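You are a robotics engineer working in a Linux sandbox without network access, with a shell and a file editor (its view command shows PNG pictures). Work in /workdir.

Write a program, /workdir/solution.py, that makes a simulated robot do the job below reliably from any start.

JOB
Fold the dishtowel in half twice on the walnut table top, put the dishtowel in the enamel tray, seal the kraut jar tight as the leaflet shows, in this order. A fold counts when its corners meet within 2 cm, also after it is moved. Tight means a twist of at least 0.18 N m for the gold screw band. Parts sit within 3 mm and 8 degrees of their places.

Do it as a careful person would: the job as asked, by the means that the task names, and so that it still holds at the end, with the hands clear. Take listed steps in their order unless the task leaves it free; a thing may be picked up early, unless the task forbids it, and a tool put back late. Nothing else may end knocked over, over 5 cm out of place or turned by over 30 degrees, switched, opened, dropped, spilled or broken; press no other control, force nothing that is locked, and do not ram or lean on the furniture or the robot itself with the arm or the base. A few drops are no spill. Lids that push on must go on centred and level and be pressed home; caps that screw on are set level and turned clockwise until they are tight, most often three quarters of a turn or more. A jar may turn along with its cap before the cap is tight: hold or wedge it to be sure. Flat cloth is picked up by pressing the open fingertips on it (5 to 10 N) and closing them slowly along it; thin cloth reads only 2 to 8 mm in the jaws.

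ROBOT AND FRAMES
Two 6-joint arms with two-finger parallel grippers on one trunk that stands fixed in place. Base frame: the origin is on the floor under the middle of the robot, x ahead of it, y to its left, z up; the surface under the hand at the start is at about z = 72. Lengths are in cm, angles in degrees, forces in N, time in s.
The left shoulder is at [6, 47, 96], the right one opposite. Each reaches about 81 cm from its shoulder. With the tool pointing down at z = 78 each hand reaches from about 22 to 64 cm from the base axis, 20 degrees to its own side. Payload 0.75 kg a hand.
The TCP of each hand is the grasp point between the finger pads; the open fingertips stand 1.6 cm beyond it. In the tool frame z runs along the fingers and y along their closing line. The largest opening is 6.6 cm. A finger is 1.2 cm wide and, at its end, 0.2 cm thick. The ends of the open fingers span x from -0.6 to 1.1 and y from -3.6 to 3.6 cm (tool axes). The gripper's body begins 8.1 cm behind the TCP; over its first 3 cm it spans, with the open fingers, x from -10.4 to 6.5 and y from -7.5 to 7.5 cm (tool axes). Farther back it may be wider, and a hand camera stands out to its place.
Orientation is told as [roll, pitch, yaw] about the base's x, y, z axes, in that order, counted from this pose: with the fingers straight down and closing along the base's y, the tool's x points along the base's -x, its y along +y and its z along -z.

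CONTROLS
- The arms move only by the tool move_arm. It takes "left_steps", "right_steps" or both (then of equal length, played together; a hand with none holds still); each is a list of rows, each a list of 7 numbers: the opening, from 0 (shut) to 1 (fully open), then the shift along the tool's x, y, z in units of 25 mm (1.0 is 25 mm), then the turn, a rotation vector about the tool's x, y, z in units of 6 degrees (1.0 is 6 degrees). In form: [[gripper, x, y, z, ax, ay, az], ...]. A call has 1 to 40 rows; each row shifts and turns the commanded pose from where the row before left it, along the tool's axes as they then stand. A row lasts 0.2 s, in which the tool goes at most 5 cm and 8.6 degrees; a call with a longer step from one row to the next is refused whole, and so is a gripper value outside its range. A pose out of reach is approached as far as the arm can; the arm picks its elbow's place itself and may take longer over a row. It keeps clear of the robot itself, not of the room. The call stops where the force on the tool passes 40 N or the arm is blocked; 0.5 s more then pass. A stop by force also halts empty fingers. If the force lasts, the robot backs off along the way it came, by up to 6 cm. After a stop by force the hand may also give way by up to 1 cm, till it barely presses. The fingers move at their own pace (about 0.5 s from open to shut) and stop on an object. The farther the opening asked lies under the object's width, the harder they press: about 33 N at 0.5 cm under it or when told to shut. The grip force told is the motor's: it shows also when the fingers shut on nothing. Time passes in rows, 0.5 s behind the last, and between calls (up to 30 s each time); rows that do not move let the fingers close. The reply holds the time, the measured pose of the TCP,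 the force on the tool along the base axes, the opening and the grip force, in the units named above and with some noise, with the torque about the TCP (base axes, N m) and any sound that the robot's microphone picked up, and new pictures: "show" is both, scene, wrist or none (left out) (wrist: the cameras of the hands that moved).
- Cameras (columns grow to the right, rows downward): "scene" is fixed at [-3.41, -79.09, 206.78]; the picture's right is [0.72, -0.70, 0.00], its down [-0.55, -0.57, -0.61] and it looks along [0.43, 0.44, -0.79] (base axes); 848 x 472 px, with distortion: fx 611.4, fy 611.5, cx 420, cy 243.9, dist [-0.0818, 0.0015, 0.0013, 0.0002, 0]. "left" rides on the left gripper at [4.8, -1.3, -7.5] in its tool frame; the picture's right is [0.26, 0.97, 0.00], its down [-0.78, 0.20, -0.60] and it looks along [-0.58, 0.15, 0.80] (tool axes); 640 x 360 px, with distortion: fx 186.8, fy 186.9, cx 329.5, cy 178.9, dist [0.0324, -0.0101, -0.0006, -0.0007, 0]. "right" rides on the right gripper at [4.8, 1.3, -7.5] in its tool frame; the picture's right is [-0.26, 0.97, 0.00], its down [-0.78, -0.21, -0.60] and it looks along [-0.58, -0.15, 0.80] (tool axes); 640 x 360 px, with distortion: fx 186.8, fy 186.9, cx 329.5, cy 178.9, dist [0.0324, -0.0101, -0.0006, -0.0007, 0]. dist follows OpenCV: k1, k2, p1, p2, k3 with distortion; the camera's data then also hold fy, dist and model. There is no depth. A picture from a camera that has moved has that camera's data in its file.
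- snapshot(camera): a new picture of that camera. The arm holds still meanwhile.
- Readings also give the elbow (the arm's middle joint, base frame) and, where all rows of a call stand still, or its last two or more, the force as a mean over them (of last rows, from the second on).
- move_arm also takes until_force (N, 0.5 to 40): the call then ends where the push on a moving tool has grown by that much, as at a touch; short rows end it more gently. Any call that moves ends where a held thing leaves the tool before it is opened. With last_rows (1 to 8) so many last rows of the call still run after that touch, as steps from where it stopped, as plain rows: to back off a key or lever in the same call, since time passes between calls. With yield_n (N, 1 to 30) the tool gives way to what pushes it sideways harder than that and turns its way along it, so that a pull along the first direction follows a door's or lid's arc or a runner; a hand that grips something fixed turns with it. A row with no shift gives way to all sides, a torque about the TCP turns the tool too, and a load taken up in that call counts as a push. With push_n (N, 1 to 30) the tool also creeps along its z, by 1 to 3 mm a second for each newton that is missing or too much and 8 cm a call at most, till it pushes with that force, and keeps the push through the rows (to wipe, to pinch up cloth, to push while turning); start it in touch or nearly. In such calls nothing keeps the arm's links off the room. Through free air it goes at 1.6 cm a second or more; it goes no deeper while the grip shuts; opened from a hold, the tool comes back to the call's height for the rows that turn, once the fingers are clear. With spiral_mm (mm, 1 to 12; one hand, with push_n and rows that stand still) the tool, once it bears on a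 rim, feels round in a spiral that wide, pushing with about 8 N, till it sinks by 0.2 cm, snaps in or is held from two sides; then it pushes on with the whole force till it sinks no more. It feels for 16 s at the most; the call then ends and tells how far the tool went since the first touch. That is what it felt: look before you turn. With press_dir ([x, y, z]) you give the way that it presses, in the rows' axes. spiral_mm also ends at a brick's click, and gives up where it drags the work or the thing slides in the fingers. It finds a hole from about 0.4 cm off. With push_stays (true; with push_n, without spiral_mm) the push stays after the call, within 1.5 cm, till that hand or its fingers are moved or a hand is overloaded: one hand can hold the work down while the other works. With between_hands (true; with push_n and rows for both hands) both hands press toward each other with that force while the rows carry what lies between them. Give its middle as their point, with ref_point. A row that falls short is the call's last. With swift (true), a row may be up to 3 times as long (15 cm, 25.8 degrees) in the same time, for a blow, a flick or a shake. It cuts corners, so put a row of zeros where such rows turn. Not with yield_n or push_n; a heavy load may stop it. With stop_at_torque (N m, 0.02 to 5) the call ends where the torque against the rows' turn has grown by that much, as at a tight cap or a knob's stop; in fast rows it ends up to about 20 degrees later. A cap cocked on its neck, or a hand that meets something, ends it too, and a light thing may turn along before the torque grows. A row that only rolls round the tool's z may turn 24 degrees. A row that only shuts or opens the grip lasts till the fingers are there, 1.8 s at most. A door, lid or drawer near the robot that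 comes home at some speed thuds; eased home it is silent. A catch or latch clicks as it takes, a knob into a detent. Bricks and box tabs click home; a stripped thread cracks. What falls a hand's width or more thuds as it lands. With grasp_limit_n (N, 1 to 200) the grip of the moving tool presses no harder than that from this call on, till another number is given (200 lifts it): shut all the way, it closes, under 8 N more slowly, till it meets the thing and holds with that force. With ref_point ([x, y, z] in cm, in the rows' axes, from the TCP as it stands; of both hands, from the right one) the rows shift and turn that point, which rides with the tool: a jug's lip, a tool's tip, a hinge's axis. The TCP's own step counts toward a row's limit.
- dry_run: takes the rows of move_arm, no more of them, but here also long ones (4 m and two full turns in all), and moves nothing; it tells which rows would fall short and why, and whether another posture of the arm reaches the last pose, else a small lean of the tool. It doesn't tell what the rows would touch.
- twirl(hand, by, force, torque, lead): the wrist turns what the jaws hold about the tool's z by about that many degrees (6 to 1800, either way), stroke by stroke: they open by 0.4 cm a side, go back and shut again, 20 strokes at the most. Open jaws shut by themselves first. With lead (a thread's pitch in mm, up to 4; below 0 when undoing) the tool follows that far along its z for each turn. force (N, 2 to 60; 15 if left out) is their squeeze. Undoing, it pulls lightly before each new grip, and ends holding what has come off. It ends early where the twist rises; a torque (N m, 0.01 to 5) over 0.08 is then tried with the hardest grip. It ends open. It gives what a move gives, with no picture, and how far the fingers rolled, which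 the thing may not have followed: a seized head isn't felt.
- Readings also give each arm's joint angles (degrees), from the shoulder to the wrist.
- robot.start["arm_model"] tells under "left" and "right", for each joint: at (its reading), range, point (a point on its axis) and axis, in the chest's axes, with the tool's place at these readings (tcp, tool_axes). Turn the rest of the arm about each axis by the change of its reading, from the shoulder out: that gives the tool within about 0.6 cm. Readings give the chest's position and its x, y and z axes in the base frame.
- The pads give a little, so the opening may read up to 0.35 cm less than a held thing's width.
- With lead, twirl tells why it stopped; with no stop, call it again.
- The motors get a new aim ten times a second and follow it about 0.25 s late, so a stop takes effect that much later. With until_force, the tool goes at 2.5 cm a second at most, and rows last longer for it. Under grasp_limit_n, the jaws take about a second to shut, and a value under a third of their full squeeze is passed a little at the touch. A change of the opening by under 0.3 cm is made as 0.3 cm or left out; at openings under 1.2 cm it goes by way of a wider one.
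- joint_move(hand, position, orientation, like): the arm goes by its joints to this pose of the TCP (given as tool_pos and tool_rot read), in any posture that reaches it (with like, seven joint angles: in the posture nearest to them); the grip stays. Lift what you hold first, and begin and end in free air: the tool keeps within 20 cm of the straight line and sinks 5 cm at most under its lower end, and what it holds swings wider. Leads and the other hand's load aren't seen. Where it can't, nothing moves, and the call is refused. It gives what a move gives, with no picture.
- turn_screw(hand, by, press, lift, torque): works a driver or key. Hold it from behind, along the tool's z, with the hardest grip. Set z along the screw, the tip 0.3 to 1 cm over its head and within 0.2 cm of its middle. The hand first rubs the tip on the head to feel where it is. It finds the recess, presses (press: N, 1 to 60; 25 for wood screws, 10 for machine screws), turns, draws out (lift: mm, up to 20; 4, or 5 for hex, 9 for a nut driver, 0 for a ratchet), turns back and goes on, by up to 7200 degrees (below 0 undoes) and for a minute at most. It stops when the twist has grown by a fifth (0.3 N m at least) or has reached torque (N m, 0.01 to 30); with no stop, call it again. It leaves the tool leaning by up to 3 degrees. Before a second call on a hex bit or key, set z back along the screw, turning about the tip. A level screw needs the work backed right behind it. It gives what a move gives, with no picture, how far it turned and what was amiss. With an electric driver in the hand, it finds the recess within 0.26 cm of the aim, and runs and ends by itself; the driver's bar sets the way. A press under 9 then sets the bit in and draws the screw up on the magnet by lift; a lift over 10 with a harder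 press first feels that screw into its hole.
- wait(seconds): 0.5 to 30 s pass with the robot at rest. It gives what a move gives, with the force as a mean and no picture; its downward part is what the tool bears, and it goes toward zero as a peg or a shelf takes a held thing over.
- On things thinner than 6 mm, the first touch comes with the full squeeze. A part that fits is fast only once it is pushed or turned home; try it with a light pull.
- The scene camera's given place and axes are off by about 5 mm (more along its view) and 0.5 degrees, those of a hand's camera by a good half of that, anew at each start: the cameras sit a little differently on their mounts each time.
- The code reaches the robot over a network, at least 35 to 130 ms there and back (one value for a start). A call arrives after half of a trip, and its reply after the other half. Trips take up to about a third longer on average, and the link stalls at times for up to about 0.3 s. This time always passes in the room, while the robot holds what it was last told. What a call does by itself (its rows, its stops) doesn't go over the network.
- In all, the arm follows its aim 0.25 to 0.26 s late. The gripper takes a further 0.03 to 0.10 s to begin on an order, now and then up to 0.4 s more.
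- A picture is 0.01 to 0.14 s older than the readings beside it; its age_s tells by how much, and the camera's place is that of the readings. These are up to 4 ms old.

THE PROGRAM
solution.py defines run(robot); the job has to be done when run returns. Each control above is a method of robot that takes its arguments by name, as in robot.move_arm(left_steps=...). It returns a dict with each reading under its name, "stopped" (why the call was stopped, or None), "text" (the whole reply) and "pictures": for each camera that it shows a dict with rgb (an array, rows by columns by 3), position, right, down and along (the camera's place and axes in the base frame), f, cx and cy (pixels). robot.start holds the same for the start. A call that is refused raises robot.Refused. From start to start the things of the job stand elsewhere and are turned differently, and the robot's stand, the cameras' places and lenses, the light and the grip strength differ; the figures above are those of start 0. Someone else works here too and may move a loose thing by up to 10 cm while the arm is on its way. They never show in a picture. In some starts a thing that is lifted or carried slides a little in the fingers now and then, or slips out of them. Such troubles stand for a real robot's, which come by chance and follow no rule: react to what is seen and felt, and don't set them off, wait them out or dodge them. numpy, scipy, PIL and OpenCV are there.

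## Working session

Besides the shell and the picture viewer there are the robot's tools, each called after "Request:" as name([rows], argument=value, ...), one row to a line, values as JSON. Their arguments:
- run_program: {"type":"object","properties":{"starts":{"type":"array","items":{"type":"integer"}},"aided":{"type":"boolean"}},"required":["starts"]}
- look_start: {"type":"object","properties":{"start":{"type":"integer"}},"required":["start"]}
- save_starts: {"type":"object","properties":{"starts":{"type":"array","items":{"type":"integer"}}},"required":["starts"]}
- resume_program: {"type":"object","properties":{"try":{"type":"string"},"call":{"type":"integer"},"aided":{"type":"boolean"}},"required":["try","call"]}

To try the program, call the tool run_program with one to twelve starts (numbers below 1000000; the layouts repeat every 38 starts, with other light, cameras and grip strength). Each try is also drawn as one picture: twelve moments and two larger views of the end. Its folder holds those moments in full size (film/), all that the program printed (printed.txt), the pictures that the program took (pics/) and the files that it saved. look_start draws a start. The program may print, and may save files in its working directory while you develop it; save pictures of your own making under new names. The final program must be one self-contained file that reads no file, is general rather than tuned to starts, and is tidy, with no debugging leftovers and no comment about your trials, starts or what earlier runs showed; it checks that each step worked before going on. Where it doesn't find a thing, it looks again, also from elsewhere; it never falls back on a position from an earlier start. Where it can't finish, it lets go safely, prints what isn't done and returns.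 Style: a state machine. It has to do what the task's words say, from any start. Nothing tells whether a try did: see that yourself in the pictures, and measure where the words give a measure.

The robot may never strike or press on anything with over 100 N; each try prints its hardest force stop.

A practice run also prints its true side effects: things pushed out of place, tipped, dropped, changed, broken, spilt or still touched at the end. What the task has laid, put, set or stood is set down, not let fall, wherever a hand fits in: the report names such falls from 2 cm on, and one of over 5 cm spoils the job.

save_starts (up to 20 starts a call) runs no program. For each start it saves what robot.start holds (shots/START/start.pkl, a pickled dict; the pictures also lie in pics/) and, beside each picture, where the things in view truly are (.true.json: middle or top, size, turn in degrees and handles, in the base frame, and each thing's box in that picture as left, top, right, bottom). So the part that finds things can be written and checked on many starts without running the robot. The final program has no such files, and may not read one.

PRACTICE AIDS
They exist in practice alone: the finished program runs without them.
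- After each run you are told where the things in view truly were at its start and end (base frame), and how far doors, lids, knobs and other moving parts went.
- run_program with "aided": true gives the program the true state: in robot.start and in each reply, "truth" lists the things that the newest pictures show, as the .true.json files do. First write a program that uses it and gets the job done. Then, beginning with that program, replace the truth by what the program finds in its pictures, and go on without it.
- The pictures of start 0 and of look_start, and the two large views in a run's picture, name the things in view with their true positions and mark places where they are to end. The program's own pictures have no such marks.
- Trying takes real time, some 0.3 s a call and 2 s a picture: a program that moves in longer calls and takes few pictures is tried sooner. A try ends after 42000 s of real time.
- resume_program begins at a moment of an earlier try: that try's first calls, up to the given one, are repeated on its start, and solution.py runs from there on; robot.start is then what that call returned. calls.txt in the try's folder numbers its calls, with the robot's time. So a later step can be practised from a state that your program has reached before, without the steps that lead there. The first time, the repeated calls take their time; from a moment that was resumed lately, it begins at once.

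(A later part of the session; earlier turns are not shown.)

```bash
cd /workdir; cat src/g_seal.py
```

```text
# ---------------------------------------------------------------- sealing the jar

SEATS = {       # what a part goes on, the height over that one's foot where it enters, how far it is led in, where it ends
    "weight": ("jar", 11.5, 2.3, 9.2), "gasket": ("jar", 11.5, 0, 11.2), "lid": ("jar", 11.5, 0, 11.15),
    "band": ("lid", 0.9, 1.2, -0.75), "bung": ("lid", 2.0, 0.6, 1.0), "chamber": ("bung", 1.9, 1.5, 0.35),
    "bell": ("chamber", 5.1, 2.1, 2.3), "cap": ("chamber", 5.1, 0.6, 4.3),
}
SHOWN = {"gasket": 0.6, "lid": 0.42, "band": 0.5, "bung": 0.45}     # merit from which a part counts as seen on the jar
TIGHT = 0.24        # N m, with a margin over what the leaflet asks for


class Sealer:
    """Fits the parts to the jar with the left hand, while the right hand's camera watches from the side."""

    def __init__(self, handler):
        self.handler, self.rig, self.scene, self.arm = handler, handler.rig, handler.scene, handler.arm
        self.stack = ["jar"]                # the jar and what is fitted to it
        self.side_shift = np.zeros(3)       # by how much the two arms disagree at the jar
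        self.axes = None                    # of the tool that holds the part over the jar
        self.turned, self.idle_twist, self.snug = 0, None, False

    @property
    def part(self):
        return PARTS[len(self.stack) - 1]

    @property
    def entry(self):
        """The height at which the held part enters, or more if the fingertips reach down past it."""
        load = self.handler.load
        return SEATS[self.part][1] + max(np.max((load.foot - FINGER_SECTIONS[0]) @ load.axis) - 0.2, 0)

    def landmarks(self):
        return [self.scene.bodies[name] for name in self.stack if name not in ("weight", "bell")]

    def occluders(self):
        return self.scene.others() + ([self.handler.held()] if self.handler.load else [])

    def shift_stack(self, shift):
        for name in {*self.stack, *PARTS[len(self.stack) - 1:][:1]} & set(self.scene.bodies):
            if name in self.stack or self.scene.bodies[name].foot[2] > TABLE + 8:
                self.scene.bodies[name] = self.scene.bodies[name].moved(shift)

    def target(self, height):
        return Body(self.part, self.scene.bodies[SEATS[self.part][0]].at(height))

    def height(self):
        return self.handler.held().foot[2] - self.target(0).foot[2]

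    def holding(self, height):
        return bringing(self.handler.load, self.target(height), self.arm.goal[1])

    def upright(self, point, spin):
        """The pose of a vertical tool with its fingertips at a point."""
        return point + UP * FINGER, tool_axes(bearing(point - self.arm.shoulder) + spin)

    def take_post(self, distance):
        right, spot = self.rig.right, self.scene.bodies["jar"].at(13)
        pose = self.handler.viewpoint(right, spot, distance, 76, bearing(spot - right.shoulder) + 25)
        if norm(pose[0] - right.goal[0]) > 2:
            self.handler.travel(right, pose, JAWS)

    def look_down(self):
        """Two views from opposite sides, in which the camera's own errors cancel."""
        jar, load = self.scene.bodies["jar"], self.handler.load
        top = max(body.at(body.height)[2] for body in self.scene.others() if norm((body.foot - jar.foot)[:2]) < 3)
        pose = self.upright(at_height(jar.foot, top + 3.4 + (load.foot[2] - FINGER if load else 0)), 60)
        views = [self.handler.travel(self.arm, pose, None if load else JAWS, look=True)]
        self.rig.roll(self.arm, 180)
        views.append(self.rig.look(self.arm))
        self.rig.roll(self.arm, -180)
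        for view in views * bool(load):
            view.mask(load.carried(view.tool).hull())
        return views

    def locate(self):
        """Find out exactly where the jar and what is on it stand. Returns the views."""
        for _ in range(3):
            before, views = self.scene.bodies["jar"], self.look_down()
            for span in (3.2, 0.6, 0.15):
                self.shift_stack(best_shift(self.landmarks(), views, self.scene.others(), span)[0])
            jar = self.scene.bodies["jar"]
            merit = jar.merits(views, self.scene.others())[0]
            log('locate', jar.foot - before.foot, round(merit, 2), describe(jar)) #DEV
            if merit < 0.35:
                try:
                    before = self.handler.inspect("jar")
                finally:
                    found, self.scene.bodies["jar"] = self.scene.bodies.get("jar", jar), jar
                    self.shift_stack(at_height(found.foot - jar.foot, 0))
            elif norm(jar.foot - before.foot) < 1.0:
                for body in self.landmarks()[-2:]:
                    lean = 3 if body.name == "chamber" else 0.1
                    self.scene.bodies[body.name] = body.fitted(views, self.scene.others(), (0.2, 0.2, 0.03, lean, lean, 0.1), (2, 2, 1.5))
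                return views
        raise Trouble("the jar does not keep its place")

    def side_view(self):
        """The right hand's view, made to agree with the left hand on where the jar is."""
        self.take_post(25)
        side = self.rig.look(self.rig.right)
        side.eye = side.eye + self.side_shift
        side.mask_finger(self.arm.pose, self.arm.width, np.sign((side.eye - self.arm.pose[0]) @ self.arm.pose[1][:, 1]))
        for span in (0.6, 0.12):
            shift, merit = best_shift(self.landmarks(), [side], self.occluders(), span, side.axes)
            side.eye, self.side_shift = side.eye - shift, self.side_shift - shift
        log('side', self.side_shift, round(merit, 2)) #DEV
        return side

    def fetch(self):
        handler, name = self.handler, self.part
        self.take_post(36)
        for _ in range(3):
            body = self.scene.bodies.get(name)
            on_jar = body and body.foot[2] > TABLE + 8
            body = body if on_jar else handler.inspect(name)
            log('inspected', describe(body)) #DEV
            limit = {"weight": 0, "band": 0, "gasket": 40, "chamber": 60}.get(name, 60 if body.lean > 30 else 20)
            heading = bearing(self.target(0).foot - self.arm.shoulder) + (155 if name == "band" else 40)
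            for load, pose in handler.grasps(body, limit, self.stack if on_jar else ("peg",) * (name == "gasket")):
                if over := handler.best_pose(load, self.target(SEATS[name][1]), heading, self.stack):
                    self.axes = over[1]
                    handler.pick(load, pose)
                    handler.lift()
                    return self.bring()
            handler.relay(body, self.scene.bodies["jar"].foot)
        raise Trouble(f"the {name} cannot be taken as it lies")

    def bring(self):
        self.handler.travel(self.arm, bringing(self.handler.load, self.target(self.entry + 1.6), self.axes))

    def back_off(self):
        lift = np.clip(self.entry + 1.6 - self.height(), 0.5, 4)
        self.rig.move({self.arm: [raised(self.arm.pose, lift)]}, speed=4, free=False)

    def line_up(self, afresh):
        """Hold the part just over its place, having made sure that the jar is still there."""
        rig, arm, handler = self.rig, self.arm, self.handler
        for _ in range(2):
            if afresh:
                self.locate()
                self.bring()
            self.take_post(25)
            above = rig.move_and_look({arm: [self.holding(self.entry + 0.8)]}, speed=4)[0]
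            shift, merit = best_shift(self.landmarks(), [above], self.occluders(), 1.2)
            before, side = self.side_shift, self.side_view()
            log('still there', shift, round(merit, 2), self.side_shift - before) #DEV
            keep(self, [above, side], self.scene.bodies[SEATS[self.part][0]]) #DEV
            if afresh or (norm(shift) < 0.45 and merit > 0.15 and norm(self.side_shift - before) < 0.3):
                break
            afresh = True
        handler.measure_load([above, side])
        rig.move({arm: [self.holding(self.entry + 0.25)]}, speed=3, still=1)
        rig.settle([arm], 0.05, 4)

    def insert(self):
        """Lower the part onto its place and stir it about until it sinks in."""
        rig, arm, handler = self.rig, self.arm, self.handler
        entry, depth = self.entry, SEATS[self.part][2]
        st = lambda tag: log(tag, handler.held().foot - self.target(entry).foot, arm.force, true_offset(self.part)) #DEV
        st('over') #DEV
        pose = self.holding(entry - min(depth, 0.25))
        rig.move({arm: [pose, (*pose, None, -UP * 1.5 * bool(depth))]}, speed=2, free=False, still=2)
        st('down') #DEV
        if not depth:
            return
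        for k, radius in enumerate(np.linspace(0.25, 0.7, 7)):
            if self.height() < entry - 0.2:
                pose = at_height(arm.pose[0], self.holding(entry - depth)[0][2]), arm.goal[1]
                rig.move({arm: [pose, (*pose, None, -UP * (1.5 if self.part in ("weight", "bell") else 3))]}, speed=2, free=False, still=2)
                st('sunk') #DEV
                if self.height() < entry - depth / 2:
                    return
            foot = handler.held().foot
            rig.play({arm: arm.stirring_rows(foot, 0.7 * at_height(self.target(0).foot - foot, 0), radius, 137 * k)})
            st(f'stir {radius:.2f}') #DEV
        raise Trouble(f"the {self.part} does not go in")

    def let_go(self):
        """Release the part, which is then taken to lie in its place."""
        off = at_height(self.handler.held().foot - self.target(0).foot, 0)
        self.rig.move({self.arm: [(self.arm.pose[0], self.arm.goal[1])]}, speed=2, free=False, still=1)
        self.handler.release(self.part, 0.6 if self.part == "weight" else 1.2)
        if self.part == "band":
            self.shift_stack(off)
        self.scene.bodies[self.part] = self.target(SEATS[self.part][3])
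        log('let go', true_offset(self.part)) #DEV

    def twist(self, degrees, pace, push):
        """Turn the band while pressing the jar to the table. Returns the twist beyond that of running free."""
        rig, arm = self.rig, self.arm
        rig.move({arm: [(arm.pose[0] - 0.2 * UP, arm.goal[1], None, -UP * push)]}, speed=2, free=False, still=1, may_stop=True)
        before, height = arm.q[5], arm.pose[0][2]
        rig.roll(arm, degrees, pace, stop_at_torque=TIGHT + 0.1)
        self.turned += abs(arm.q[5] - before)
        if self.idle_twist is None:
            self.idle_twist = np.clip(arm.torque[2], 0.05, 0.15)
        log('twist', round(degrees), push, round(arm.q[5]), round(arm.pose[0][2] - height, 2), round(self.height(), 2), arm.torque[2], arm.force[2], TAP.T['gold screw band']['yaw'], TAP.T['kraut jar']['yaw'], true_offset('band')) #DEV
        if arm.pose[0][2] - FINGER < self.scene.bodies["jar"].at(9.85)[2] or arm.width < 5:
            raise Trouble("the fingers have slid off the band")
        return TIGHT if rig.stopped and "torque" in rig.stopped else arm.torque[2] - self.idle_twist

    def screw(self):
        """One stroke of screwing the band on, or of tightening it once it is snug. Returns whether it is tight."""
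        rig, arm, handler = self.rig, self.arm, self.handler
        if not handler.load:
            self.scene.bodies["band"] = band = self.scene.bodies["band"].moved(UP * max(0.6 - self.turned / 850, 0))
            rig.roll(arm, min(arm.q[5] - 155, -1))
            handler.pick(nominal_load("band", 0), self.upright(band.at(GRIPS["band"][1]), 155))
            self.shift_stack(at_height(handler.held().foot - self.target(0).foot, 0))
        tight = self.snug and any(self.twist(15, 4, push) >= TIGHT for push in (11, 15, 18))
        self.snug = False
        while arm.q[5] > -140 and not (tight or self.snug):
            self.snug = self.twist(min(arm.q[5] + 160, 60 if self.turned > 300 else 110), 15, 6) > 0.09 or self.turned > 620
        self.let_go()
        if self.turned > 1500:
            raise Trouble("the band does not get tight")
        return tight and self.turned > 240

    def centre(self):
        """Squeeze the part together with the neck, which is just as wide, so that it drops into place."""
        rig, arm, jar = self.rig, self.arm, self.scene.bodies["jar"]
        rig.move({arm: [(*self.upright(jar.at(14.5), 60), JAWS)]}, still=1)
        for spin in (60, 0, -60):
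            rig.move({arm: [self.upright(jar.at(10.4), spin)]}, speed=10, still=1)
            rig.grip([arm], 0, 0, grasp_limit_n=14)
            rig.grip([arm], JAWS)
        rig.move({arm: [raised(arm.goal, 4)]}, speed=10)
        log('centred', true_offset(self.part)) #DEV

    def press_home(self, body, push):
        """Push a part in with the fingertips on its top, or on the tube inside the chamber."""
        rig, arm = self.rig, self.arm
        height, opening = (4.5, 0.0) if body.name == "chamber" else (body.height, 1.1)
        pose = self.upright(body.at(height), 60)
        home = at_height(pose[0], self.target(SEATS[body.name][3]).at(height + FINGER - 0.3)[2]), pose[1]
        rig.move({arm: [(*raised(pose, 3), opening), raised(pose, 1.2)]}, speed=8, still=1)
        rig.settle([arm], 0.08, 3)
        rig.move({arm: [pose, (*home, None, -UP * push)]}, speed=3, free=False, still=3, may_stop=True)
        log('push', push, arm.pose[0] - home[0], arm.force, true_offset(self.part)) #DEV
        rig.move({arm: [(arm.pose[0], pose[1]), raised(pose, 3)]}, speed=6, free=False, may_stop=True)

    def examine(self):
        """The part as it is seen to lie on the jar, and how far that is from its place."""
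        views, others = self.locate(), []
        if self.part != "weight":
            views, others = views + [self.side_view()], self.scene.others()
        keep(self, views[-2:], self.scene.bodies[SEATS[self.part][0]]) #DEV
        place = self.target(SEATS[self.part][3])
        body = place.aligned(views[:2], others, 1.0).aligned(views, others, 0.6, np.eye(3)[:, [2, 0, 1]])
        body = body.fitted(views, others, (0.2, 0.2, 0.2, 3, 3, 3))
        log('examined', body.middle - place.middle, describe(body), true_offset(self.part)) #DEV
        return body, body.middle - place.middle

    def finish(self):
        """Check that the part is in its place, and help it there if it is not."""
        name, bodies, snaps = self.part, self.scene.bodies, self.rig.snaps
        least = SHOWN.get(name, 0.3) * (1 if name in bodies else 0.75)
        bodies.setdefault(name, self.target(SEATS[name][3]))
        for attempt, push in enumerate((22, 28, 30, None)):
            body, off = self.examine()
            if body.merit < least:
                del bodies[name]
                raise Trouble(f"the {name} is not on the jar")
            placed = norm(off[:2]) < (0.4 if name == "bell" else 0.25) and abs(off[2]) < 0.35 and body.lean < 7
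            pressed = {"bung": attempt > 0, "cap": self.rig.snaps > snaps or attempt > 2}.get(name, True)
            if name == "weight" or (placed and pressed):
                if name != "weight":
                    bodies[name] = body if name == "chamber" else Body(name, body.foot - UP * off[2])
                return self.stack.append(name)
            bodies[name] = body
            if push and name in ("gasket", "lid"):
                self.centre()
            elif push and name in ("bung", "chamber", "cap") and norm(off[:2]) < 0.6 and body.lean < 25:
                self.press_home(body, push)
            else:
                break
        raise Trouble(f"the {name} does not sit right")
```

```bash
cd /workdir; cat src/i_job.py; cat src/d_body.py
```

```text
# ---------------------------------------------------------------- the state machine

TASKS = ["fold the dishtowel once", "fold it a second time", "lay it in the tray", "seal the jar"]
MOST_TROUBLES = 5       # for one state of the towel's work, or for one part of the jar


class Job:
    """Each state is a method that returns the next state. A state that meets trouble is followed by its remedy."""

    def __init__(self, robot):
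        self.rig, self.scene = Rig(robot), Scene()
        self.handler = Handler(self.rig, self.scene)
        self.folder, self.sealer = Folder(self.handler), Sealer(self.handler)
        self.views, self.undone, self.afresh, self.troubles = [], list(TASKS), False, collections.Counter()
        self.props = set()      # parts that the towel rests against; it would fall in a heap if they were taken away

    def remedy(self, state):
        return {
            self.survey: self.survey, self.find_parts: self.find_parts,
            self.find_towel: self.look_for_towel, self.look_for_towel: self.look_for_towel,
            self.make_room: self.drop_and_make_room, self.drop_and_make_room: self.drop_and_make_room,
            self.reach_towel: self.look_for_towel, self.pinch_towel: self.smooth_towel, self.smooth_towel: self.smooth_towel,
            self.fold_once: self.fold_anew, self.take_end: self.take_end_again, self.take_end_again: self.take_end_again,
            self.fold_again: self.check_packet,
            self.check_packet: self.check_packet, self.stage_packet: self.check_packet, self.lay_in_tray: self.check_packet,
            self.check_tray: self.check_tray, self.place_jar: self.place_jar, self.locate_jar: self.locate_jar,
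            self.fetch: self.regain_part, self.line_up: self.regain_part, self.insert: self.regain_part,
            self.regain_part: self.regain_part, self.screw: self.leave_band, self.finish: self.redo_part,
            self.withdraw: self.withdraw,
        }.get(state, self.give_up)

    @property
    def step(self):
        return len(self.undone), len(self.sealer.stack)

    def run(self):
        state = self.survey
        state = getattr(self, getattr(self, 'first', 'survey')) #DEV
        while state:
            log('STATE', state.__name__) #DEV
            try:
                state = state()
            except (Trouble, self.rig.robot.Refused, ValueError, LookupError, cv2.error) as trouble:
                print(f"{state.__name__}: {trouble}")
                log('TROUBLE', state.__name__, trouble, '' if isinstance(trouble, Trouble) else traceback.format_exc()) #DEV
                self.troubles[self.step] += 1
                if state == self.give_up:
                    break
                state = self.remedy(state) if self.troubles[self.step] <= MOST_TROUBLES else self.give_up
                state = on_trouble(self, state) #DEV
        print("Not done: " + "; ".join(self.undone) if self.undone else "The job is done.")

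    def done(self, task):
        self.undone = [other for other in self.undone if other != TASKS[task]]

    def free_hand(self, arm):
        """Open a hand that is at the towel, and raise it."""
        self.rig.grip([arm], JAWS, JAWS)
        if arm.pose[0][2] < TABLE + 12:
            self.rig.move({arm: [eased(arm, raised(arm.pose, 8))]}, speed=8, free=False, may_stop=True)

    # Looking round

    def survey(self):
        self.views += survey(self.rig)
        features = calibrate(self.rig.arms, self.views)
        for arm in self.rig.arms:
            balance_white(arm, self.views)
            arm.goal = arm.pose
        self.scene.near_edge = find_near_edge(self.views)
        self.scene.boxes |= find_leaflet(features)
        self.scene.add_tray(self.views)
        return self.find_parts

    def find_parts(self):
        self.handler.park(self.rig.right)
        views = self.handler.overview()
        for name in SHAPES:
            if not self.scene.search(name, views):
                self.scene.search(name, views + self.views)
            log(describe(self.scene.bodies[name]) if name in self.scene.bodies else 'MISSING ' + name) #DEV
        self.scene.add_board(views)
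        if "jar" not in self.scene.bodies:
            raise Trouble("the jar is not to be seen")
        return self.find_towel

    def find_towel(self):
        self.folder.find(self.views)
        return self.make_room

    def look_for_towel(self):
        self.views = []
        for arm in self.rig.arms:
            self.free_hand(arm)
        for arm, side in zip(self.rig.arms, (1, -1)):
            self.views += [self.folder.look_down(arm, np.array([x, 12 * side, 0]), 28) for x in (36, 54)]
            self.handler.park(arm)
        return self.find_towel

    # The towel

    def make_room(self):
        """Move the nearest part away for as long as one is on the towel or the folding has no room."""
        towel, bodies = self.folder.patch, self.scene.bodies
        area = Box(above(towel.middle, 0), (LENGTH, WIDTH, 0), turn(UP * towel.heading))
        gap, name = min((area.distance(bodies[name].hull()).min(), name) for name in PARTS if name in bodies and name not in self.props)
        if gap > np.interp(self.troubles[self.step], (1, 2, 3, 4), (1.0, 0.05, 0.05, -10)) and self.folder.plan():
            return self.reach_towel
        if gap > 7:
            raise Trouble("there is no room to fold the towel")
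        log('clearing', name, round(gap, 1)) #DEV
        self.handler.park(self.rig.right)
        body = self.handler.inspect(name)
        if self.folder.leans_on(body, self.handler.close_views):
            log('props the towel') #DEV
            self.props.add(name)
            if self.folder.plan():
                return self.make_room
        self.scene.boxes["towel"] = Box(area.middle - 8 * X, (LENGTH + 4, WIDTH + 20, 0), area.axes)
        try:
            self.handler.relay(body, self.handler.jar_route()[-1])
        finally:
            del self.scene.boxes["towel"]
        return self.make_room

    def drop_and_make_room(self):
        self.handler.set_aside()
        return self.make_room

    def reach_towel(self):
        self.folder.draw_near()
        self.folder.hover()
        return self.pinch_towel

    def pinch_towel(self):
        self.folder.pinch()
        return self.fold_once

    def smooth_towel(self):
        for arm in self.rig.arms:
            self.free_hand(arm)
        self.folder.smooth()
        self.look_for_towel()
        return self.find_towel()

    def fold_once(self):
        self.folder.lay_strip()
        self.done(0)
        return self.take_end

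    def fold_anew(self):
        return self.fold_once if min(arm.width for arm in self.rig.arms) > 0.1 else self.look_for_towel

    def take_end(self):
        self.folder.get_under()
        self.folder.take_end()
        return self.fold_again

    def take_end_again(self):
        self.free_hand(self.rig.right)
        self.folder.get_under_again()
        self.folder.take_end()
        return self.fold_again

    def fold_again(self):
        self.folder.turn_over()
        return self.check_packet

    def check_packet(self):
        if self.rig.right.opening < JAWS or self.rig.right.pose[0][2] < TABLE + 5:
            self.free_hand(self.rig.right)
        packet = self.folder.find_packet()
        if abs(packet.length - LENGTH / 2) < 2.5 and abs(packet.breadth - BREADTH) < 2.5:
            self.done(1)
        return self.check_tray if self.folder.in_tray() else self.stage_packet

    def stage_packet(self):
        self.folder.bring_beside_tray()
        return self.lay_in_tray

    def lay_in_tray(self):
        self.folder.scoop()
        self.folder.drag_in()
        return self.check_tray

    def check_tray(self):
        self.folder.find_packet(0.4)
        if self.folder.in_tray():
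            self.done(2)
        self.handler.park(self.rig.right)
        return self.place_jar

    # The jar

    def place_jar(self):
        self.handler.set_aside()
        self.handler.move_jar()
        return self.locate_jar

    def locate_jar(self):
        self.sealer.locate()
        return self.fetch

    def fetch(self):
        self.afresh = False
        self.sealer.fetch()
        return self.line_up

    def line_up(self):
        self.sealer.line_up(self.afresh)
        return self.insert

    def insert(self):
        self.sealer.insert()
        if self.sealer.part == "band":
            return self.screw
        self.sealer.let_go()
        return self.finish

    def regain_part(self):
        """Lift the part for a new try, or find out where it has gone."""
        if self.handler.load and self.handler.holds():
            self.sealer.back_off()
            self.afresh = True
            return self.line_up
        self.handler.set_aside()
        return self.fetch if self.sealer.part in self.scene.bodies else self.finish

    def screw(self):
        return self.finish if self.sealer.screw() else self.screw

    def leave_band(self):
        if self.handler.load:
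            self.sealer.let_go()
        return self.screw

    def finish(self):
        self.sealer.finish()
        if len(self.sealer.stack) < len(SHAPES):
            return self.fetch
        self.done(3)
        return self.withdraw

    def redo_part(self):
        """Go on screwing a band that is on the jar; take any other part anew."""
        return self.screw if self.sealer.part == "band" and "band" in self.scene.bodies else self.fetch

    # The end

    def withdraw(self):
        for arm in self.rig.arms:
            self.handler.park(arm)

    def give_up(self):
        with contextlib.suppress(Trouble):
            self.handler.set_aside()
        for arm in self.rig.arms:
            self.free_hand(arm)


def run(robot):
    Job(robot).run()


# ---------------------------------------------------------------- the jar and its parts

SHAPES = {      # rings of inner radius, outer radius, bottom and top
    "jar": ((0, 3.9, 0, 0.2), (0, 4.1, 0.2, 7.8), (0, 3.93, 7.8, 8.5), (0, 3.63, 8.5, 9.1), (0, 3.18, 9.1, 9.55),
            (0, 2.55, 9.55, 11.2), (0, 2.07, 11.2, 11.5)),
    "weight": ((0, 1.78, 0, 0.74), (0, 0.475, 0.74, 2.0)),
    "gasket": ((2.13, 2.55, 0, 0.4),),
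    "lid": ((0.67, 1.8, 0, 0.5), (0.67, 2.55, 0.5, 0.9), (0.67, 1.19, 0.9, 2.0)),
    "band": ((2.6, 2.88, 0, 1.7), (1.7, 2.88, 1.7, 1.9)),
    "bung": ((0.42, 0.63, 0, 1.0), (0.42, 1.1, 1.0, 1.9)),
    "chamber": ((0, 0.37, 0, 1.4), (0, 1.6, 1.4, 1.6), (1.34, 1.6, 1.6, 5.1), (0, 0.41, 1.6, 4.5)),
    "bell": ((0.78, 0.95, 0, 2.9), (0, 0.95, 2.9, 3.05)),
    "cap": ((1.64, 1.9, 0, 1.35), (0, 1.9, 1.35, 1.58)),
}
PARTS = list(SHAPES)[1:]        # in the leaflet's order
LEANS = {"jar": (), "gasket": (15,), "weight": (90, 135), "lid": (125, 180), "bung": (65, 90, 180), "chamber": (20, 90, 180)}


@functools.cache
def outline_samples(name):
    """Rows of radius, height, angle, side (of a contour; 0 on a circle) and length."""
    rings = SHAPES[name]
    circles = [(r, z) for ring in rings for r in ring[:2] for z in ring[2:] if r]
    rows = []
    for r, z in (circle for circle in circles if circles.count(circle) == 1):
        count = int(16 + 16 * r)
        rows += [(r, z, 2 * np.pi * k / count, 0, 2 * np.pi * r / count) for k in range(count)]
    for _, r, bottom, top in rings:
        count = int(np.ceil((top - bottom) / 0.3))
        rows += [(r, bottom + (top - bottom) * (k + 0.5) / count, 0, side, (top - bottom) / count)
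                 for k in range(count) for side in (1, -1)]
    return np.array(rows)


class Body:
    """One of the round things, at a pose given by its foot and its axis."""

    def __init__(self, name, foot, axis=UP):
        self.name, self.foot, self.axis = name, np.array(foot, float), unit(axis)
        self.rings = np.array(SHAPES[name])
        self.radius, self.height = self.rings[:, 1].max(), self.rings[:, 3].max()
        self.middle = self.at(self.height / 2)
        self.lean = angle(self.axis, UP)
        self.merit = 0.0

    def at(self, height):
        return self.foot + self.axis * height

    def moved(self, shift, rotation=np.eye(3)):
        """The body turned about its middle and shifted."""
        axis = rotation @ self.axis
        return Body(self.name, self.middle + shift - axis * self.height / 2, axis)

    def bottom(self):
        heights = self.rings[:, 2:] * self.axis[2] - self.rings[:, 1:2] * norm(self.axis[:2])
        return self.foot[2] + heights.min()

    def resting(self, z):
        return self.moved(UP * (z - self.bottom()))

    def carried(self, pose):
        """The body, given in a tool's frame, with the tool at this pose."""
        return Body(self.name, pose[0] + pose[1] @ self.foot, pose[1] @ self.axis)

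    def seen_from(self, pose):
        return Body(self.name, (self.foot - pose[0]) @ pose[1], self.axis @ pose[1])

    def distance(self, points):
        height = (points - self.foot) @ self.axis
        radius = norm(points - self.at(height[..., None]))
        _, outer, bottom, top = self.rings.T
        beside, beyond = radius[..., None] - outer, np.abs(height[..., None] - (top + bottom) / 2) - (top - bottom) / 2
        return box_distance(np.stack([beside, beyond], -1)).min(-1)

    def hull(self):
        return np.vstack([self.circle(outer, z, int(8 + 4 * outer))
                          for _, outer, bottom, top in self.rings for z in np.linspace(bottom, top, int(top - bottom) + 2)])

    def circle(self, radius, height, count=12):
        angles = np.linspace(0, 2 * np.pi, count, endpoint=False)
        return self.at(height) + radius * np.c_[np.cos(angles), np.sin(angles), 0 * angles] @ swing(UP, self.axis).T

    def hides(self, points, eye):
        rays = unit(eye - points)
        start = points + 0.09 * rays - self.foot
        height, climb = start @ self.axis, rays @ self.axis + 1e-9
        start, rays = start - height[:, None] * self.axis, rays - climb[:, None] * self.axis
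        nearest = -np.sum(start * rays, 1) / (np.sum(rays * rays, 1) + 1e-9)
        hidden = np.zeros(len(points), bool)
        for inner, outer, bottom, top in self.rings:
            enter, leave = np.sort([(bottom + 0.03 - height) / climb, (top - 0.03 - height) / climb], 0)
            enter = np.maximum(enter, 0)
            least, first, last = (norm(start + t[:, None] * rays) for t in (np.clip(nearest, enter, leave), enter, leave))
            hidden |= (leave > enter) & (least < outer - 0.03) & (np.maximum(first, last) > inner + 0.03)
        return hidden

    def edges(self, view, others):
        """Points, tangents and lengths of the edges that a view should show."""
        radius, height, phase, side, length = outline_samples(self.name).T
        toward_eye = np.cross(self.axis, np.cross(view.eye - self.foot, self.axis))
        front, beside = unit(toward_eye), unit(np.cross(self.axis, toward_eye))
        phase = (phase + side * np.arccos(np.minimum(radius / norm(toward_eye), 1)))[:, None]
        points = self.at(height[:, None]) + radius[:, None] * (np.cos(phase) * front + np.sin(phase) * beside)
        tangents = np.where(side[:, None] != 0, self.axis, np.cos(phase) * beside - np.sin(phase) * front)
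        seen = view.shows(view.project(points)) & ((side == 0) | (radius < norm(toward_eye)))
        for body in [self] + self.behind(view, others):
            seen &= ~body.hides(points, view.eye)
        if self.name == "jar":      # of the glass only the silhouette shows
            seen &= ~self.hides(points, 2 * points - view.eye)
        return points[seen], tangents[seen], length[seen]

    def behind(self, view, others):
        """The other bodies that may be in the way."""
        sight = unit(self.middle - view.eye)
        return [other for other in others if other.name != self.name
                and norm(np.cross(other.middle - view.eye, sight)) < self.size() + other.size()]

    def size(self):
        return np.hypot(self.radius, self.height / 2)

    def best_views(self, views, others, count=4):
        worth = [self.edges(view, others)[2].sum() / norm(view.eye - self.middle) ** 1.5 for view in views]
        return [views[k] for k in np.argsort(worth)[::-1][:count] if worth[k] > 0.3 * max(worth)]

    def merits(self, views, others, shifts=np.zeros((1, 3))):
        """How well the edges and the colour agree with the views, for each of these shifts."""
        inner = np.vstack([self.circle((a + b) / 2, (c + d) / 2) for a, b, c, d in self.rings])
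        total = np.zeros(len(shifts))
        for view in views:
            points, tangents, length = self.edges(view, others)
            if len(points) < 8:
                continue
            pixels, normals = view.normals(points, tangents)
            length = length * norm(np.cross(tangents, unit(points - view.eye)))
            clarity = view.edginess(pixels + np.tensordot(shifts, view.flow(points), 1), normals)
            total += (clarity - 0.2) @ length / (0.6 * length.sum() + min(4 * self.size(), 12))
            pixels = view.project(inner)
            colour = view.sample(pixels + np.tensordot(shifts, view.flow(inner), 1), view.likeness(self.name))
            total += 0.4 * (colour * view.shows(pixels)).mean(1)
        return total / max(len(views), 1)

    def aligned(self, views, others, span=1.2, frame=np.eye(3)):
        """The body slid along the frame's first two axes to where it agrees best."""
        shift, merit = best_shift([self], views, others, span, frame)
        body = self.moved(shift)
        body.merit = merit
        return body

    def fitted(self, views, others, slack, reaches=(4, 3, 2, 2, 1.5, 1.5), frame=np.eye(3)):
        """The body fitted to the edges in the views; slack is the doubt in shift and turn along the frame's axes."""
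        body, change = self, np.zeros(6)
        for reach in reaches:
            system = np.diag(np.asarray(slack, float) ** -2)
            slope = -system @ change
            for view in views:
                points, tangents, length = body.edges(view, others)
                if len(points) < 8:
                    continue
                pixels, normals = view.normals(points, tangents)
                offset, weight = view.nearest_edges(pixels, normals, reach)
                pull = np.sum(view.flow(points) * normals, 2).T @ frame
                rows = np.c_[pull, np.radians(np.cross((points - body.middle) @ frame, pull))]
                weight *= 3 * length / (1 + (offset / (0.4 * reach)) ** 2) ** 2
                system += rows.T * weight @ rows
                slope += rows.T @ (weight * offset)
            change = change + np.linalg.solve(system, slope)
            body = self.moved(frame @ change[:3], turn(frame @ change[3:]))
        body.merit = body.merits(views, others)[0]
        return body


def best_shift(bodies, views, others, span, frame=np.eye(3)):
    """The common shift along the frame's first two axes with which the bodies agree best, and its merit."""
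    shifts = grid((-span, -span), (1.01 * span, 1.01 * span), span / 8, 0).reshape(-1, 3) @ frame.T
    merits = np.mean([body.merits(views, others, shifts) for body in bodies], 0)
    return shifts[merits.argmax()], merits.max()


def likely_spots(name, views, low, high, count):
    """Places where the views show a patch of a body's colour and size."""
    body = Body(name, np.zeros(3))
    heights = {"gasket": [2.6], "chamber": [2.2], "jar": [1, 4, 7]}.get(name, [0.6 * body.height])
    layers = [grid(low, high, 0.25, TABLE + height) for height in heights]
    points, (likeness, seen) = np.mean(layers, 0), np.mean([from_above(views, layer, name) for layer in layers], 0)
    distance = norm(grid((-6, -6), (6.01, 6.01), 0.25, 0))
    inside = (distance < body.radius - 0.1) & (distance > body.rings[-1, 0] * (name in ("gasket", "band")))
    around = (distance > body.radius + 0.4) & (distance < body.radius + 1.5)
    contrast = cv2.filter2D(likeness, -1, inside / inside.sum() - around / around.sum() / len(layers)) * np.minimum(seen / 0.3, 1)
    peaks = (contrast == ndimage.maximum_filter(contrast, 11)) & (contrast > 0.03)
    return points[peaks][np.argsort(-contrast[peaks])[:count]]


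def identify(name, spot, views, others):
    """The pose of a body near a spot that agrees best with the views."""
    floors = {"gasket": (0, 2.2), "jar": (0,)}.get(name, (0, 1.0))
    leans = [(0, 0)] + [(lean, heading) for lean in LEANS.get(name, (90, 180))
                        for heading in range(0, 360, 360 if lean == 180 else 30)]
    guesses = [Body(name, spot, turn(np.cross(UP, toward(heading)) * lean) @ UP) for lean, heading in leans]
    guesses = [guess.moved(spot - guess.middle).resting(TABLE + floor) for guess in guesses
               for floor in (floors if guess.lean < 30 else floors[:1])]
    views = guesses[0].best_views(views, others)
    if name == "jar":
        guesses = [guesses[0].aligned(views, others, 2.4)]
    guesses = sorted((guess.aligned(views, others) for guess in guesses), key=lambda guess: -guess.merit)
    level = [guess for guess in guesses if guess.lean in (0, 180)]
    fits = [guess.fitted(views, others, (1, 1, 0.2, 0.3, 0.3, 1)) for guess in level[:2]]
    for guess in [guess for guess in guesses if guess not in level][:3]:
        fits.append(guess.fitted(views, others, (1, 1, 0.2, 4, 4, 15)))
        fits[-1].merit -= 0.03
    return max(fits, key=lambda fit: fit.merit - (0.12 if name in ("bell", "cap") else 0.06) * (fit.lean > 150))
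```

```bash
cd /workdir; cat src/e_scene.py; cat src/c_rig.py; cat dev/raw.py
```

```text
# ---------------------------------------------------------------- the scene

HAND_BOXES = (      # rail, camera stand, camera and wrist, by opposite corners in the tool's frame
    ((-3, -8, -11.5), (3, 8, -7.7)), ((-10.9, -2.6, -13), (-3, 2.6, -8)),
    ((3, -3.2, -10.5), (6.7, 3.2, -6.4)), ((-3.5, -3.5, -23), (3.5, 3.5, -17)))
PARTS_AREA, WHOLE_AREA = ((18, 0), (82, 66)), ((18, -22), (82, 66))
SURE = 0.45     # merit from which a body counts as seen


@functools.cache
def hand_points(opening):
    """Points on the hand in the tool's frame, and the gap that each has to keep."""
    body = []
    for low, high in HAND_BOXES:
        ticks = [np.linspace(a, b, int((b - a) / 2) + 2) for a, b in zip(low, high)]
        points = np.stack(np.meshgrid(*ticks), -1).reshape(-1, 3)
        body.append(points[np.any((points == low) | (points == high), 1)])
    finger = np.vstack([np.linspace(a, b, 4, endpoint=False) for a, b in zip(FINGER_SECTIONS, FINGER_SECTIONS[1:])])
    finger = np.concatenate([finger, (finger + np.roll(finger, 1, 1)) / 2]).reshape(-1, 3) + Y * opening / 2
    points = np.vstack([finger, finger * [1, -1, 1]] + body)
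    return points, np.interp(points[:, 2], [-6, FINGER], [0.8, 0.15])


class Box:
    def __init__(self, middle, size, axes=np.eye(3)):
        self.middle, self.half, self.axes = np.array(middle, float), np.array(size) / 2, axes

    def size(self):
        return norm(self.half)

    def distance(self, points):
        return box_distance(np.abs((points - self.middle) @ self.axes) - self.half)


class Tray(Box):
    def distance(self, points):
        hollow = Box(self.middle + UP * 10.3, (2 * self.half[0] - 1.8, 2 * self.half[1] - 1.8, 20), self.axes)
        return np.maximum(super().distance(points), -hollow.distance(points))


def find_rectangle(views, material, size, z, area):
    """Middle, axes and contrast of the patch of a material that is most like a rectangle of this size."""
    points = grid(*area, 0.5, z)
    likeness = from_above(views, points, material)[0]
    span = np.ceil(np.hypot(*size) / 2) + 3
    offsets, found = grid((-span, -span), (span + 0.1, span + 0.1), 0.5, 0), []
    for heading in range(-90, 90, 2):
        beyond = (np.abs(offsets @ turn(UP * heading))[..., :2] - np.divide(size, 2)).max(-1)
        weights = np.clip(-2 * beyond, -1, 1) * np.exp(-np.abs(beyond) / 3) * (beyond < 3)
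        weights /= np.where(weights > 0, weights.clip(0).sum(), (-weights).clip(0).sum())
        contrast = cv2.filter2D(likeness, -1, weights, borderType=cv2.BORDER_CONSTANT)
        found.append((points.reshape(-1, 3)[contrast.argmax()], turn(UP * heading), contrast.max()))
    return max(found, key=lambda rectangle: rectangle[2])


def find_leaflet(features):
    """Boxes round the leaning leaflet and its foot, from the features that lie in its plane."""
    points = features[np.all((features > (52, -50, TABLE + 2)) & (features < (98, 50, TABLE + 27)), 1)]
    if len(points) < 12:
        raise Trouble("the leaflet is not to be seen")
    a, b, c = points[np.random.default_rng(0).integers(len(points), size=(3, 400))]
    normals = unit(np.cross(b - a, c - a))
    near = np.abs(normals @ points.T - np.sum(normals * a, 1)[:, None]) < 0.5
    points = points[near[np.argmax(near.sum(1) * (np.abs(normals[:, 0]) > 0.7))]]
    normal = np.linalg.svd(points - points.mean(0))[2][2]
    axes = turn(UP * bearing(normal * np.sign(normal[0])))
    sheet = axes @ turn(Y * 30)
    edges = np.percentile(points @ sheet[:, 1], (1, 99))
    middle = sheet @ [np.median(points @ sheet[:, 0]), edges.mean(), 0]
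    middle += sheet[:, 2] * (TABLE + 13.5 - middle[2]) / sheet[2, 2]
    width = 44 + abs(edges[1] - edges[0] - 40)
    return {"leaflet": Box(middle, (1.5, width, 32), sheet),
            "leaflet foot": Box(at_height(middle + 12 * axes[:, 0], TABLE), (41, width, 2), axes)}


def find_near_edge(views):
    """The x of the table's near edge: the line that all views show at the same place."""
    points, total, count = grid((14, -45), (36, 45), 0.25, TABLE)[:, ::8], 0, 0
    for view in views:
        pixels, normals = view.normals(points, Y)
        shown = view.shows(pixels, 6) & (view.eye[0] - points[..., 0] > -12)
        shown &= ndimage.maximum_filter1d(view.sample(pixels, view.likeness("towel")), 9, 0) < 0.3
        total, count = total + (shown * view.edginess(pixels, normals)).sum(1), count + shown.sum(1)
    clarity = total / (count + 20)
    return points[np.argmax(clarity - ndimage.median_filter(clarity, 13)), 0, 0]


class Scene:
    """Where the things are."""

    def __init__(self):
        self.bodies, self.near_edge = {}, None
        self.boxes = {"trunk": Box((0, 0, 41), (35, 200, 83))}

    def others(self):
        return list(self.bodies.values())

    def gaps(self, points, without=()):
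        """How far each point is from the nearest thing."""
        middle, gaps = points.mean(0), np.full(len(points), 12.0)
        span = norm(points - middle).max() + 4
        for name, thing in (self.bodies | self.boxes).items():
            if name not in without and norm(thing.middle - middle) < span + thing.size():
                gaps = np.minimum(gaps, thing.distance(points))
        return gaps

    def room(self, pose, opening, without=(), load=None):
        """The room that a hand and its load have to spare at a pose."""
        points, needs = hand_points(round(opening, 1))
        points = points @ pose[1].T + pose[0]
        if (over_table := np.min(points[:, 2] - TABLE - needs + needs.min())) < 0:
            return over_table
        room = np.min(self.gaps(points, without) - needs)
        return min(room, self.gaps(load.carried(pose).hull(), without).min()) if load else room

    def search(self, name, views, area=PARTS_AREA, least=SURE - 0.15):
        """Look for a body in an area of the table and note it if it is there. Returns whether it is."""
        others = [body for body in self.others() if body.name != name]
        spots = [spot for spot in likely_spots(name, views, *area, 6) if self.boxes["leaflet foot"].distance(at_height(spot, TABLE)) > -0.9]
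        spots, last = spots[:3], self.bodies.get(name)
        if last and all(norm((spot - last.middle)[:2]) > 1.5 for spot in spots):
            spots.append(last.middle)
        fits = [identify(name, spot, views, others) for spot in spots]
        for fit in fits:
            fit.merit -= 0.3 * any(body.distance(fit.middle) < 0 and body.merit > fit.merit for body in others)
        best = max(fits, key=lambda fit: fit.merit, default=None)
        if best and best.merit > least:
            self.bodies[name] = best
            return True
        return False

    def add_board(self, views):
        middle, axes, contrast = find_rectangle(views, "board", (19, 8), TABLE + 1, PARTS_AREA)
        if contrast < 0.15:
            raise Trouble("the parts board is not to be seen")
        ends = [identify("gasket", middle + side * 6 * axes[:, 0] + 1.4 * UP, views, self.others()) for side in (1, -1)]
        on_peg = max(ends, key=lambda body: body.merit)
        log('ends', [describe(b) for b in ends]) #DEV
        along = axes[:, 0] * np.sign((on_peg.foot - middle) @ axes[:, 0])
        if on_peg.merit > (self.bodies["gasket"].merit if "gasket" in self.bodies else SURE):
            self.bodies["gasket"] = on_peg
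        for name, shift, size in (("board", 0, (19.4, 8.4, 2)), ("peg", 6, (4.2, 4.2, 5.2)),
                                  ("bung holder", -0.7, (2.2, 2.2, 4)), ("chamber holder", -6.3, (2.8, 2.8, 6))):
            self.boxes[name] = Box(at_height(middle + shift * along, TABLE), size, axes)

    def add_tray(self, views):
        middle, axes, contrast = find_rectangle(views, "lid", (27, 22), TABLE + 2.5, ((20, -72), (84, -8)))
        if contrast < 0.08:
            raise Trouble("the tray is not to be seen")
        self.boxes["tray"] = Tray(at_height(middle, TABLE), (27, 22, 5), axes)

    def mind_hand(self, pose):
        """Count the hand that holds still among the things."""
        for k, (low, high) in enumerate(HAND_BOXES + (((-2, -5.5, -8), (2, 5.5, FINGER)),)):
            self.boxes[f"hand {k}"] = Box(pose[0] + pose[1] @ np.add(low, high) / 2, np.subtract(high, low) + 1, pose[1])

    def forget_hand(self):
        self.boxes = {name: box for name, box in self.boxes.items() if not name.startswith("hand")}


# ---------------------------------------------------------------- moving

class Rig:
    """The robot, moved in true poses."""

    def __init__(self, robot):
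        self.robot = robot
        self.left, self.right = self.arms = [Arm(name, robot.start) for name in ("left", "right")]
        self.stopped, self.snaps = None, 0

    def call(self, control, **arguments):
        reply = getattr(self.robot, control)(**arguments)
        self.snaps += any(sound in str(reply.get("heard")) for sound in ("snap", "click"))
        if "left_tool_pos" in reply:
            for arm in self.arms:
                arm.read(reply)
        return reply

    def look(self, arm):
        return View(self.call("snapshot", camera=arm.name)["pictures"][arm.name], arm)

    def move(self, plans, speed=14.0, free=True, still=0, may_stop=False, **options):
        """Lead each arm in plans through its list of poses, all in step. Returns the reply.

        A pose may carry two more items: the opening to arrive with, and the force to push with.
        With free set the hands are taken to touch nothing, so that their lag tells of friction.
        """
        tracks = {arm: ([], [], []) for arm in plans}
        for stage in zip(*plans.values()):
            stage = [(way[:2], arm.opening if len(way) < 3 or way[2] is None else way[2], way[3] if len(way) > 3 else 0 * UP)
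                     for arm, way in zip(plans, stage)]
            count = int(np.ceil(max(max(norm(pose[0] - arm.goal[0]) / (0.2 * speed), norm(push - arm.push) / 4,
                                        arm.turn_to(pose) / min(6.5, 0.5 * speed + 1), 1)
                                    for arm, (pose, _, push) in zip(plans, stage))))
            for arm, (pose, opening, push) in zip(plans, stage):
                poses, openings, pushes = tracks[arm]
                poses.extend(arm.path(pose, count))
                openings.extend(np.linspace(arm.opening, opening, count + 1)[1:])
                pushes.extend(np.linspace(arm.push, push, count + 1)[1:])
                arm.opening, arm.push = opening, push
        before = {arm: arm.q for arm in plans}
        rows = {arm: arm.rows(*track) for arm, track in tracks.items()}
        total = max(map(len, rows.values())) + still
        for arm, listed in rows.items():
            listed.extend([[listed[-1][0]] + [0] * 6] * (total - len(listed)))
            if free and still:
                listed.append(arm.resting_row())
        total += bool(free and still)
        show = options.pop("show", None)
        for part in np.array_split(np.arange(total), -(-total // 40)):
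            if show and part[-1] == total - 1:
                options["show"] = show
            reply = self.play({arm: [listed[i] for i in part] for arm, listed in rows.items()}, **options)
            if self.stopped:
                break
        if free and not self.stopped:
            for arm in plans:
                arm.learn_friction(before[arm])
        if self.stopped and not may_stop:
            raise Trouble("a move was cut short: " + self.stopped)
        return reply

    def move_and_look(self, plans, **options):
        pictures = self.move(plans, still=1, show="wrist", **options)["pictures"]
        return [View(pictures[arm.name], arm) for arm in plans]

    def play(self, rows, **options):
        """Play ready-made rows for some arms."""
        reply = self.call("move_arm", **{arm.name + "_steps": listed for arm, listed in rows.items()}, **options)
        self.stopped = reply["stopped"] or next((key for key in reply if "out of reach" in key), None)
        if self.stopped:
            for arm in rows:
                arm.forget_command()
        return reply

    def grip(self, arms, *openings, **options):
        """Take the fingers through these openings while the hands stay as they are."""
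        for arm in arms:
            arm.opening = openings[-1]
        return self.play({arm: [[float(opening / JAWS)] + [0] * 6 for opening in openings] for arm in arms}, **options)

    def roll(self, arm, degrees, pace=20, **options):
        return self.play({arm: arm.rolling_rows(degrees, pace)}, **options)

    def settle(self, arms, within=0.05, tries=6):
        """Correct the hands until they are at their goals. Returns the largest error left."""
        for attempt in range(tries + 1):
            errors = [arm.error() for arm in arms]
            off = [arm for arm, error in zip(arms, errors) if error > within]
            if not off or attempt == tries:
                return max(errors)
            self.move({arm: [arm.goal] for arm in off}, still=1)


CALIBRATION_POSES = [       # of the left hand: x, y, z, heading, tilt, roll
    (33, 16, 98, -25, 15, 0), (38, 15, 91, -40, 15, 10), (46, 16, 89, -50, 5, -10), (48, 20, 90, -10, 5, -14),
    (42, 22, 95, 0, 25, 0), (32, 24, 91, 15, 10, 14), (29, 34, 97, 5, 28, 0), (32, 42, 90, -15, 5, -14),
    (38, 48, 96, -30, 25, 8), (48, 46, 90, -65, 8, 14), (52, 38, 92, -40, 15, -8), (46, 36, 102, -5, 25, 0),
    (44, 32, 90, 35, 5, 0), (38, 28, 100, -20, 5, 0),
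]


def survey(rig):
    """Take both hand cameras round the table and return their views."""
    views = []
    for x, y, z, heading, tilt, roll in CALIBRATION_POSES:
        views += rig.move_and_look({arm: [(np.array([x, side * y, z]), tool_axes(side * heading, tilt, side * roll), JAWS)]
                                    for arm, side in ((rig.left, 1), (rig.right, -1))})
    return views
# views from a clean run's pictures, with the calibration of a dev run of the same start
exec(open('/workdir/dev/data.py').read())
import json,glob
def raw_views(d,dev,nums,side='left',width=6.6):
    arms,views,T=load(dev,30); a=arms[side=='right']; a0=Arm(side,pickle.load(open(dev+'/log.pkl','rb'))[0][2]); out=[]
    for n in nums:
        f=f'{d}/pics/{n:03d}_{side}'
        if not os.path.exists(f+'.png'): continue
        p=json.load(open(f+'.json')); p['rgb']=cv2.imread(f+'.png')[...,::-1]
        axes=camera_axes(p)@a0.mount[1].T; pos=np.array(p['position'])-axes@a0.mount[0]
        a.q=a0.joints_for(pos,axes); a.width=width; v=View(p,a); v.call=n; out.append(v)
    return arms,out,T
```

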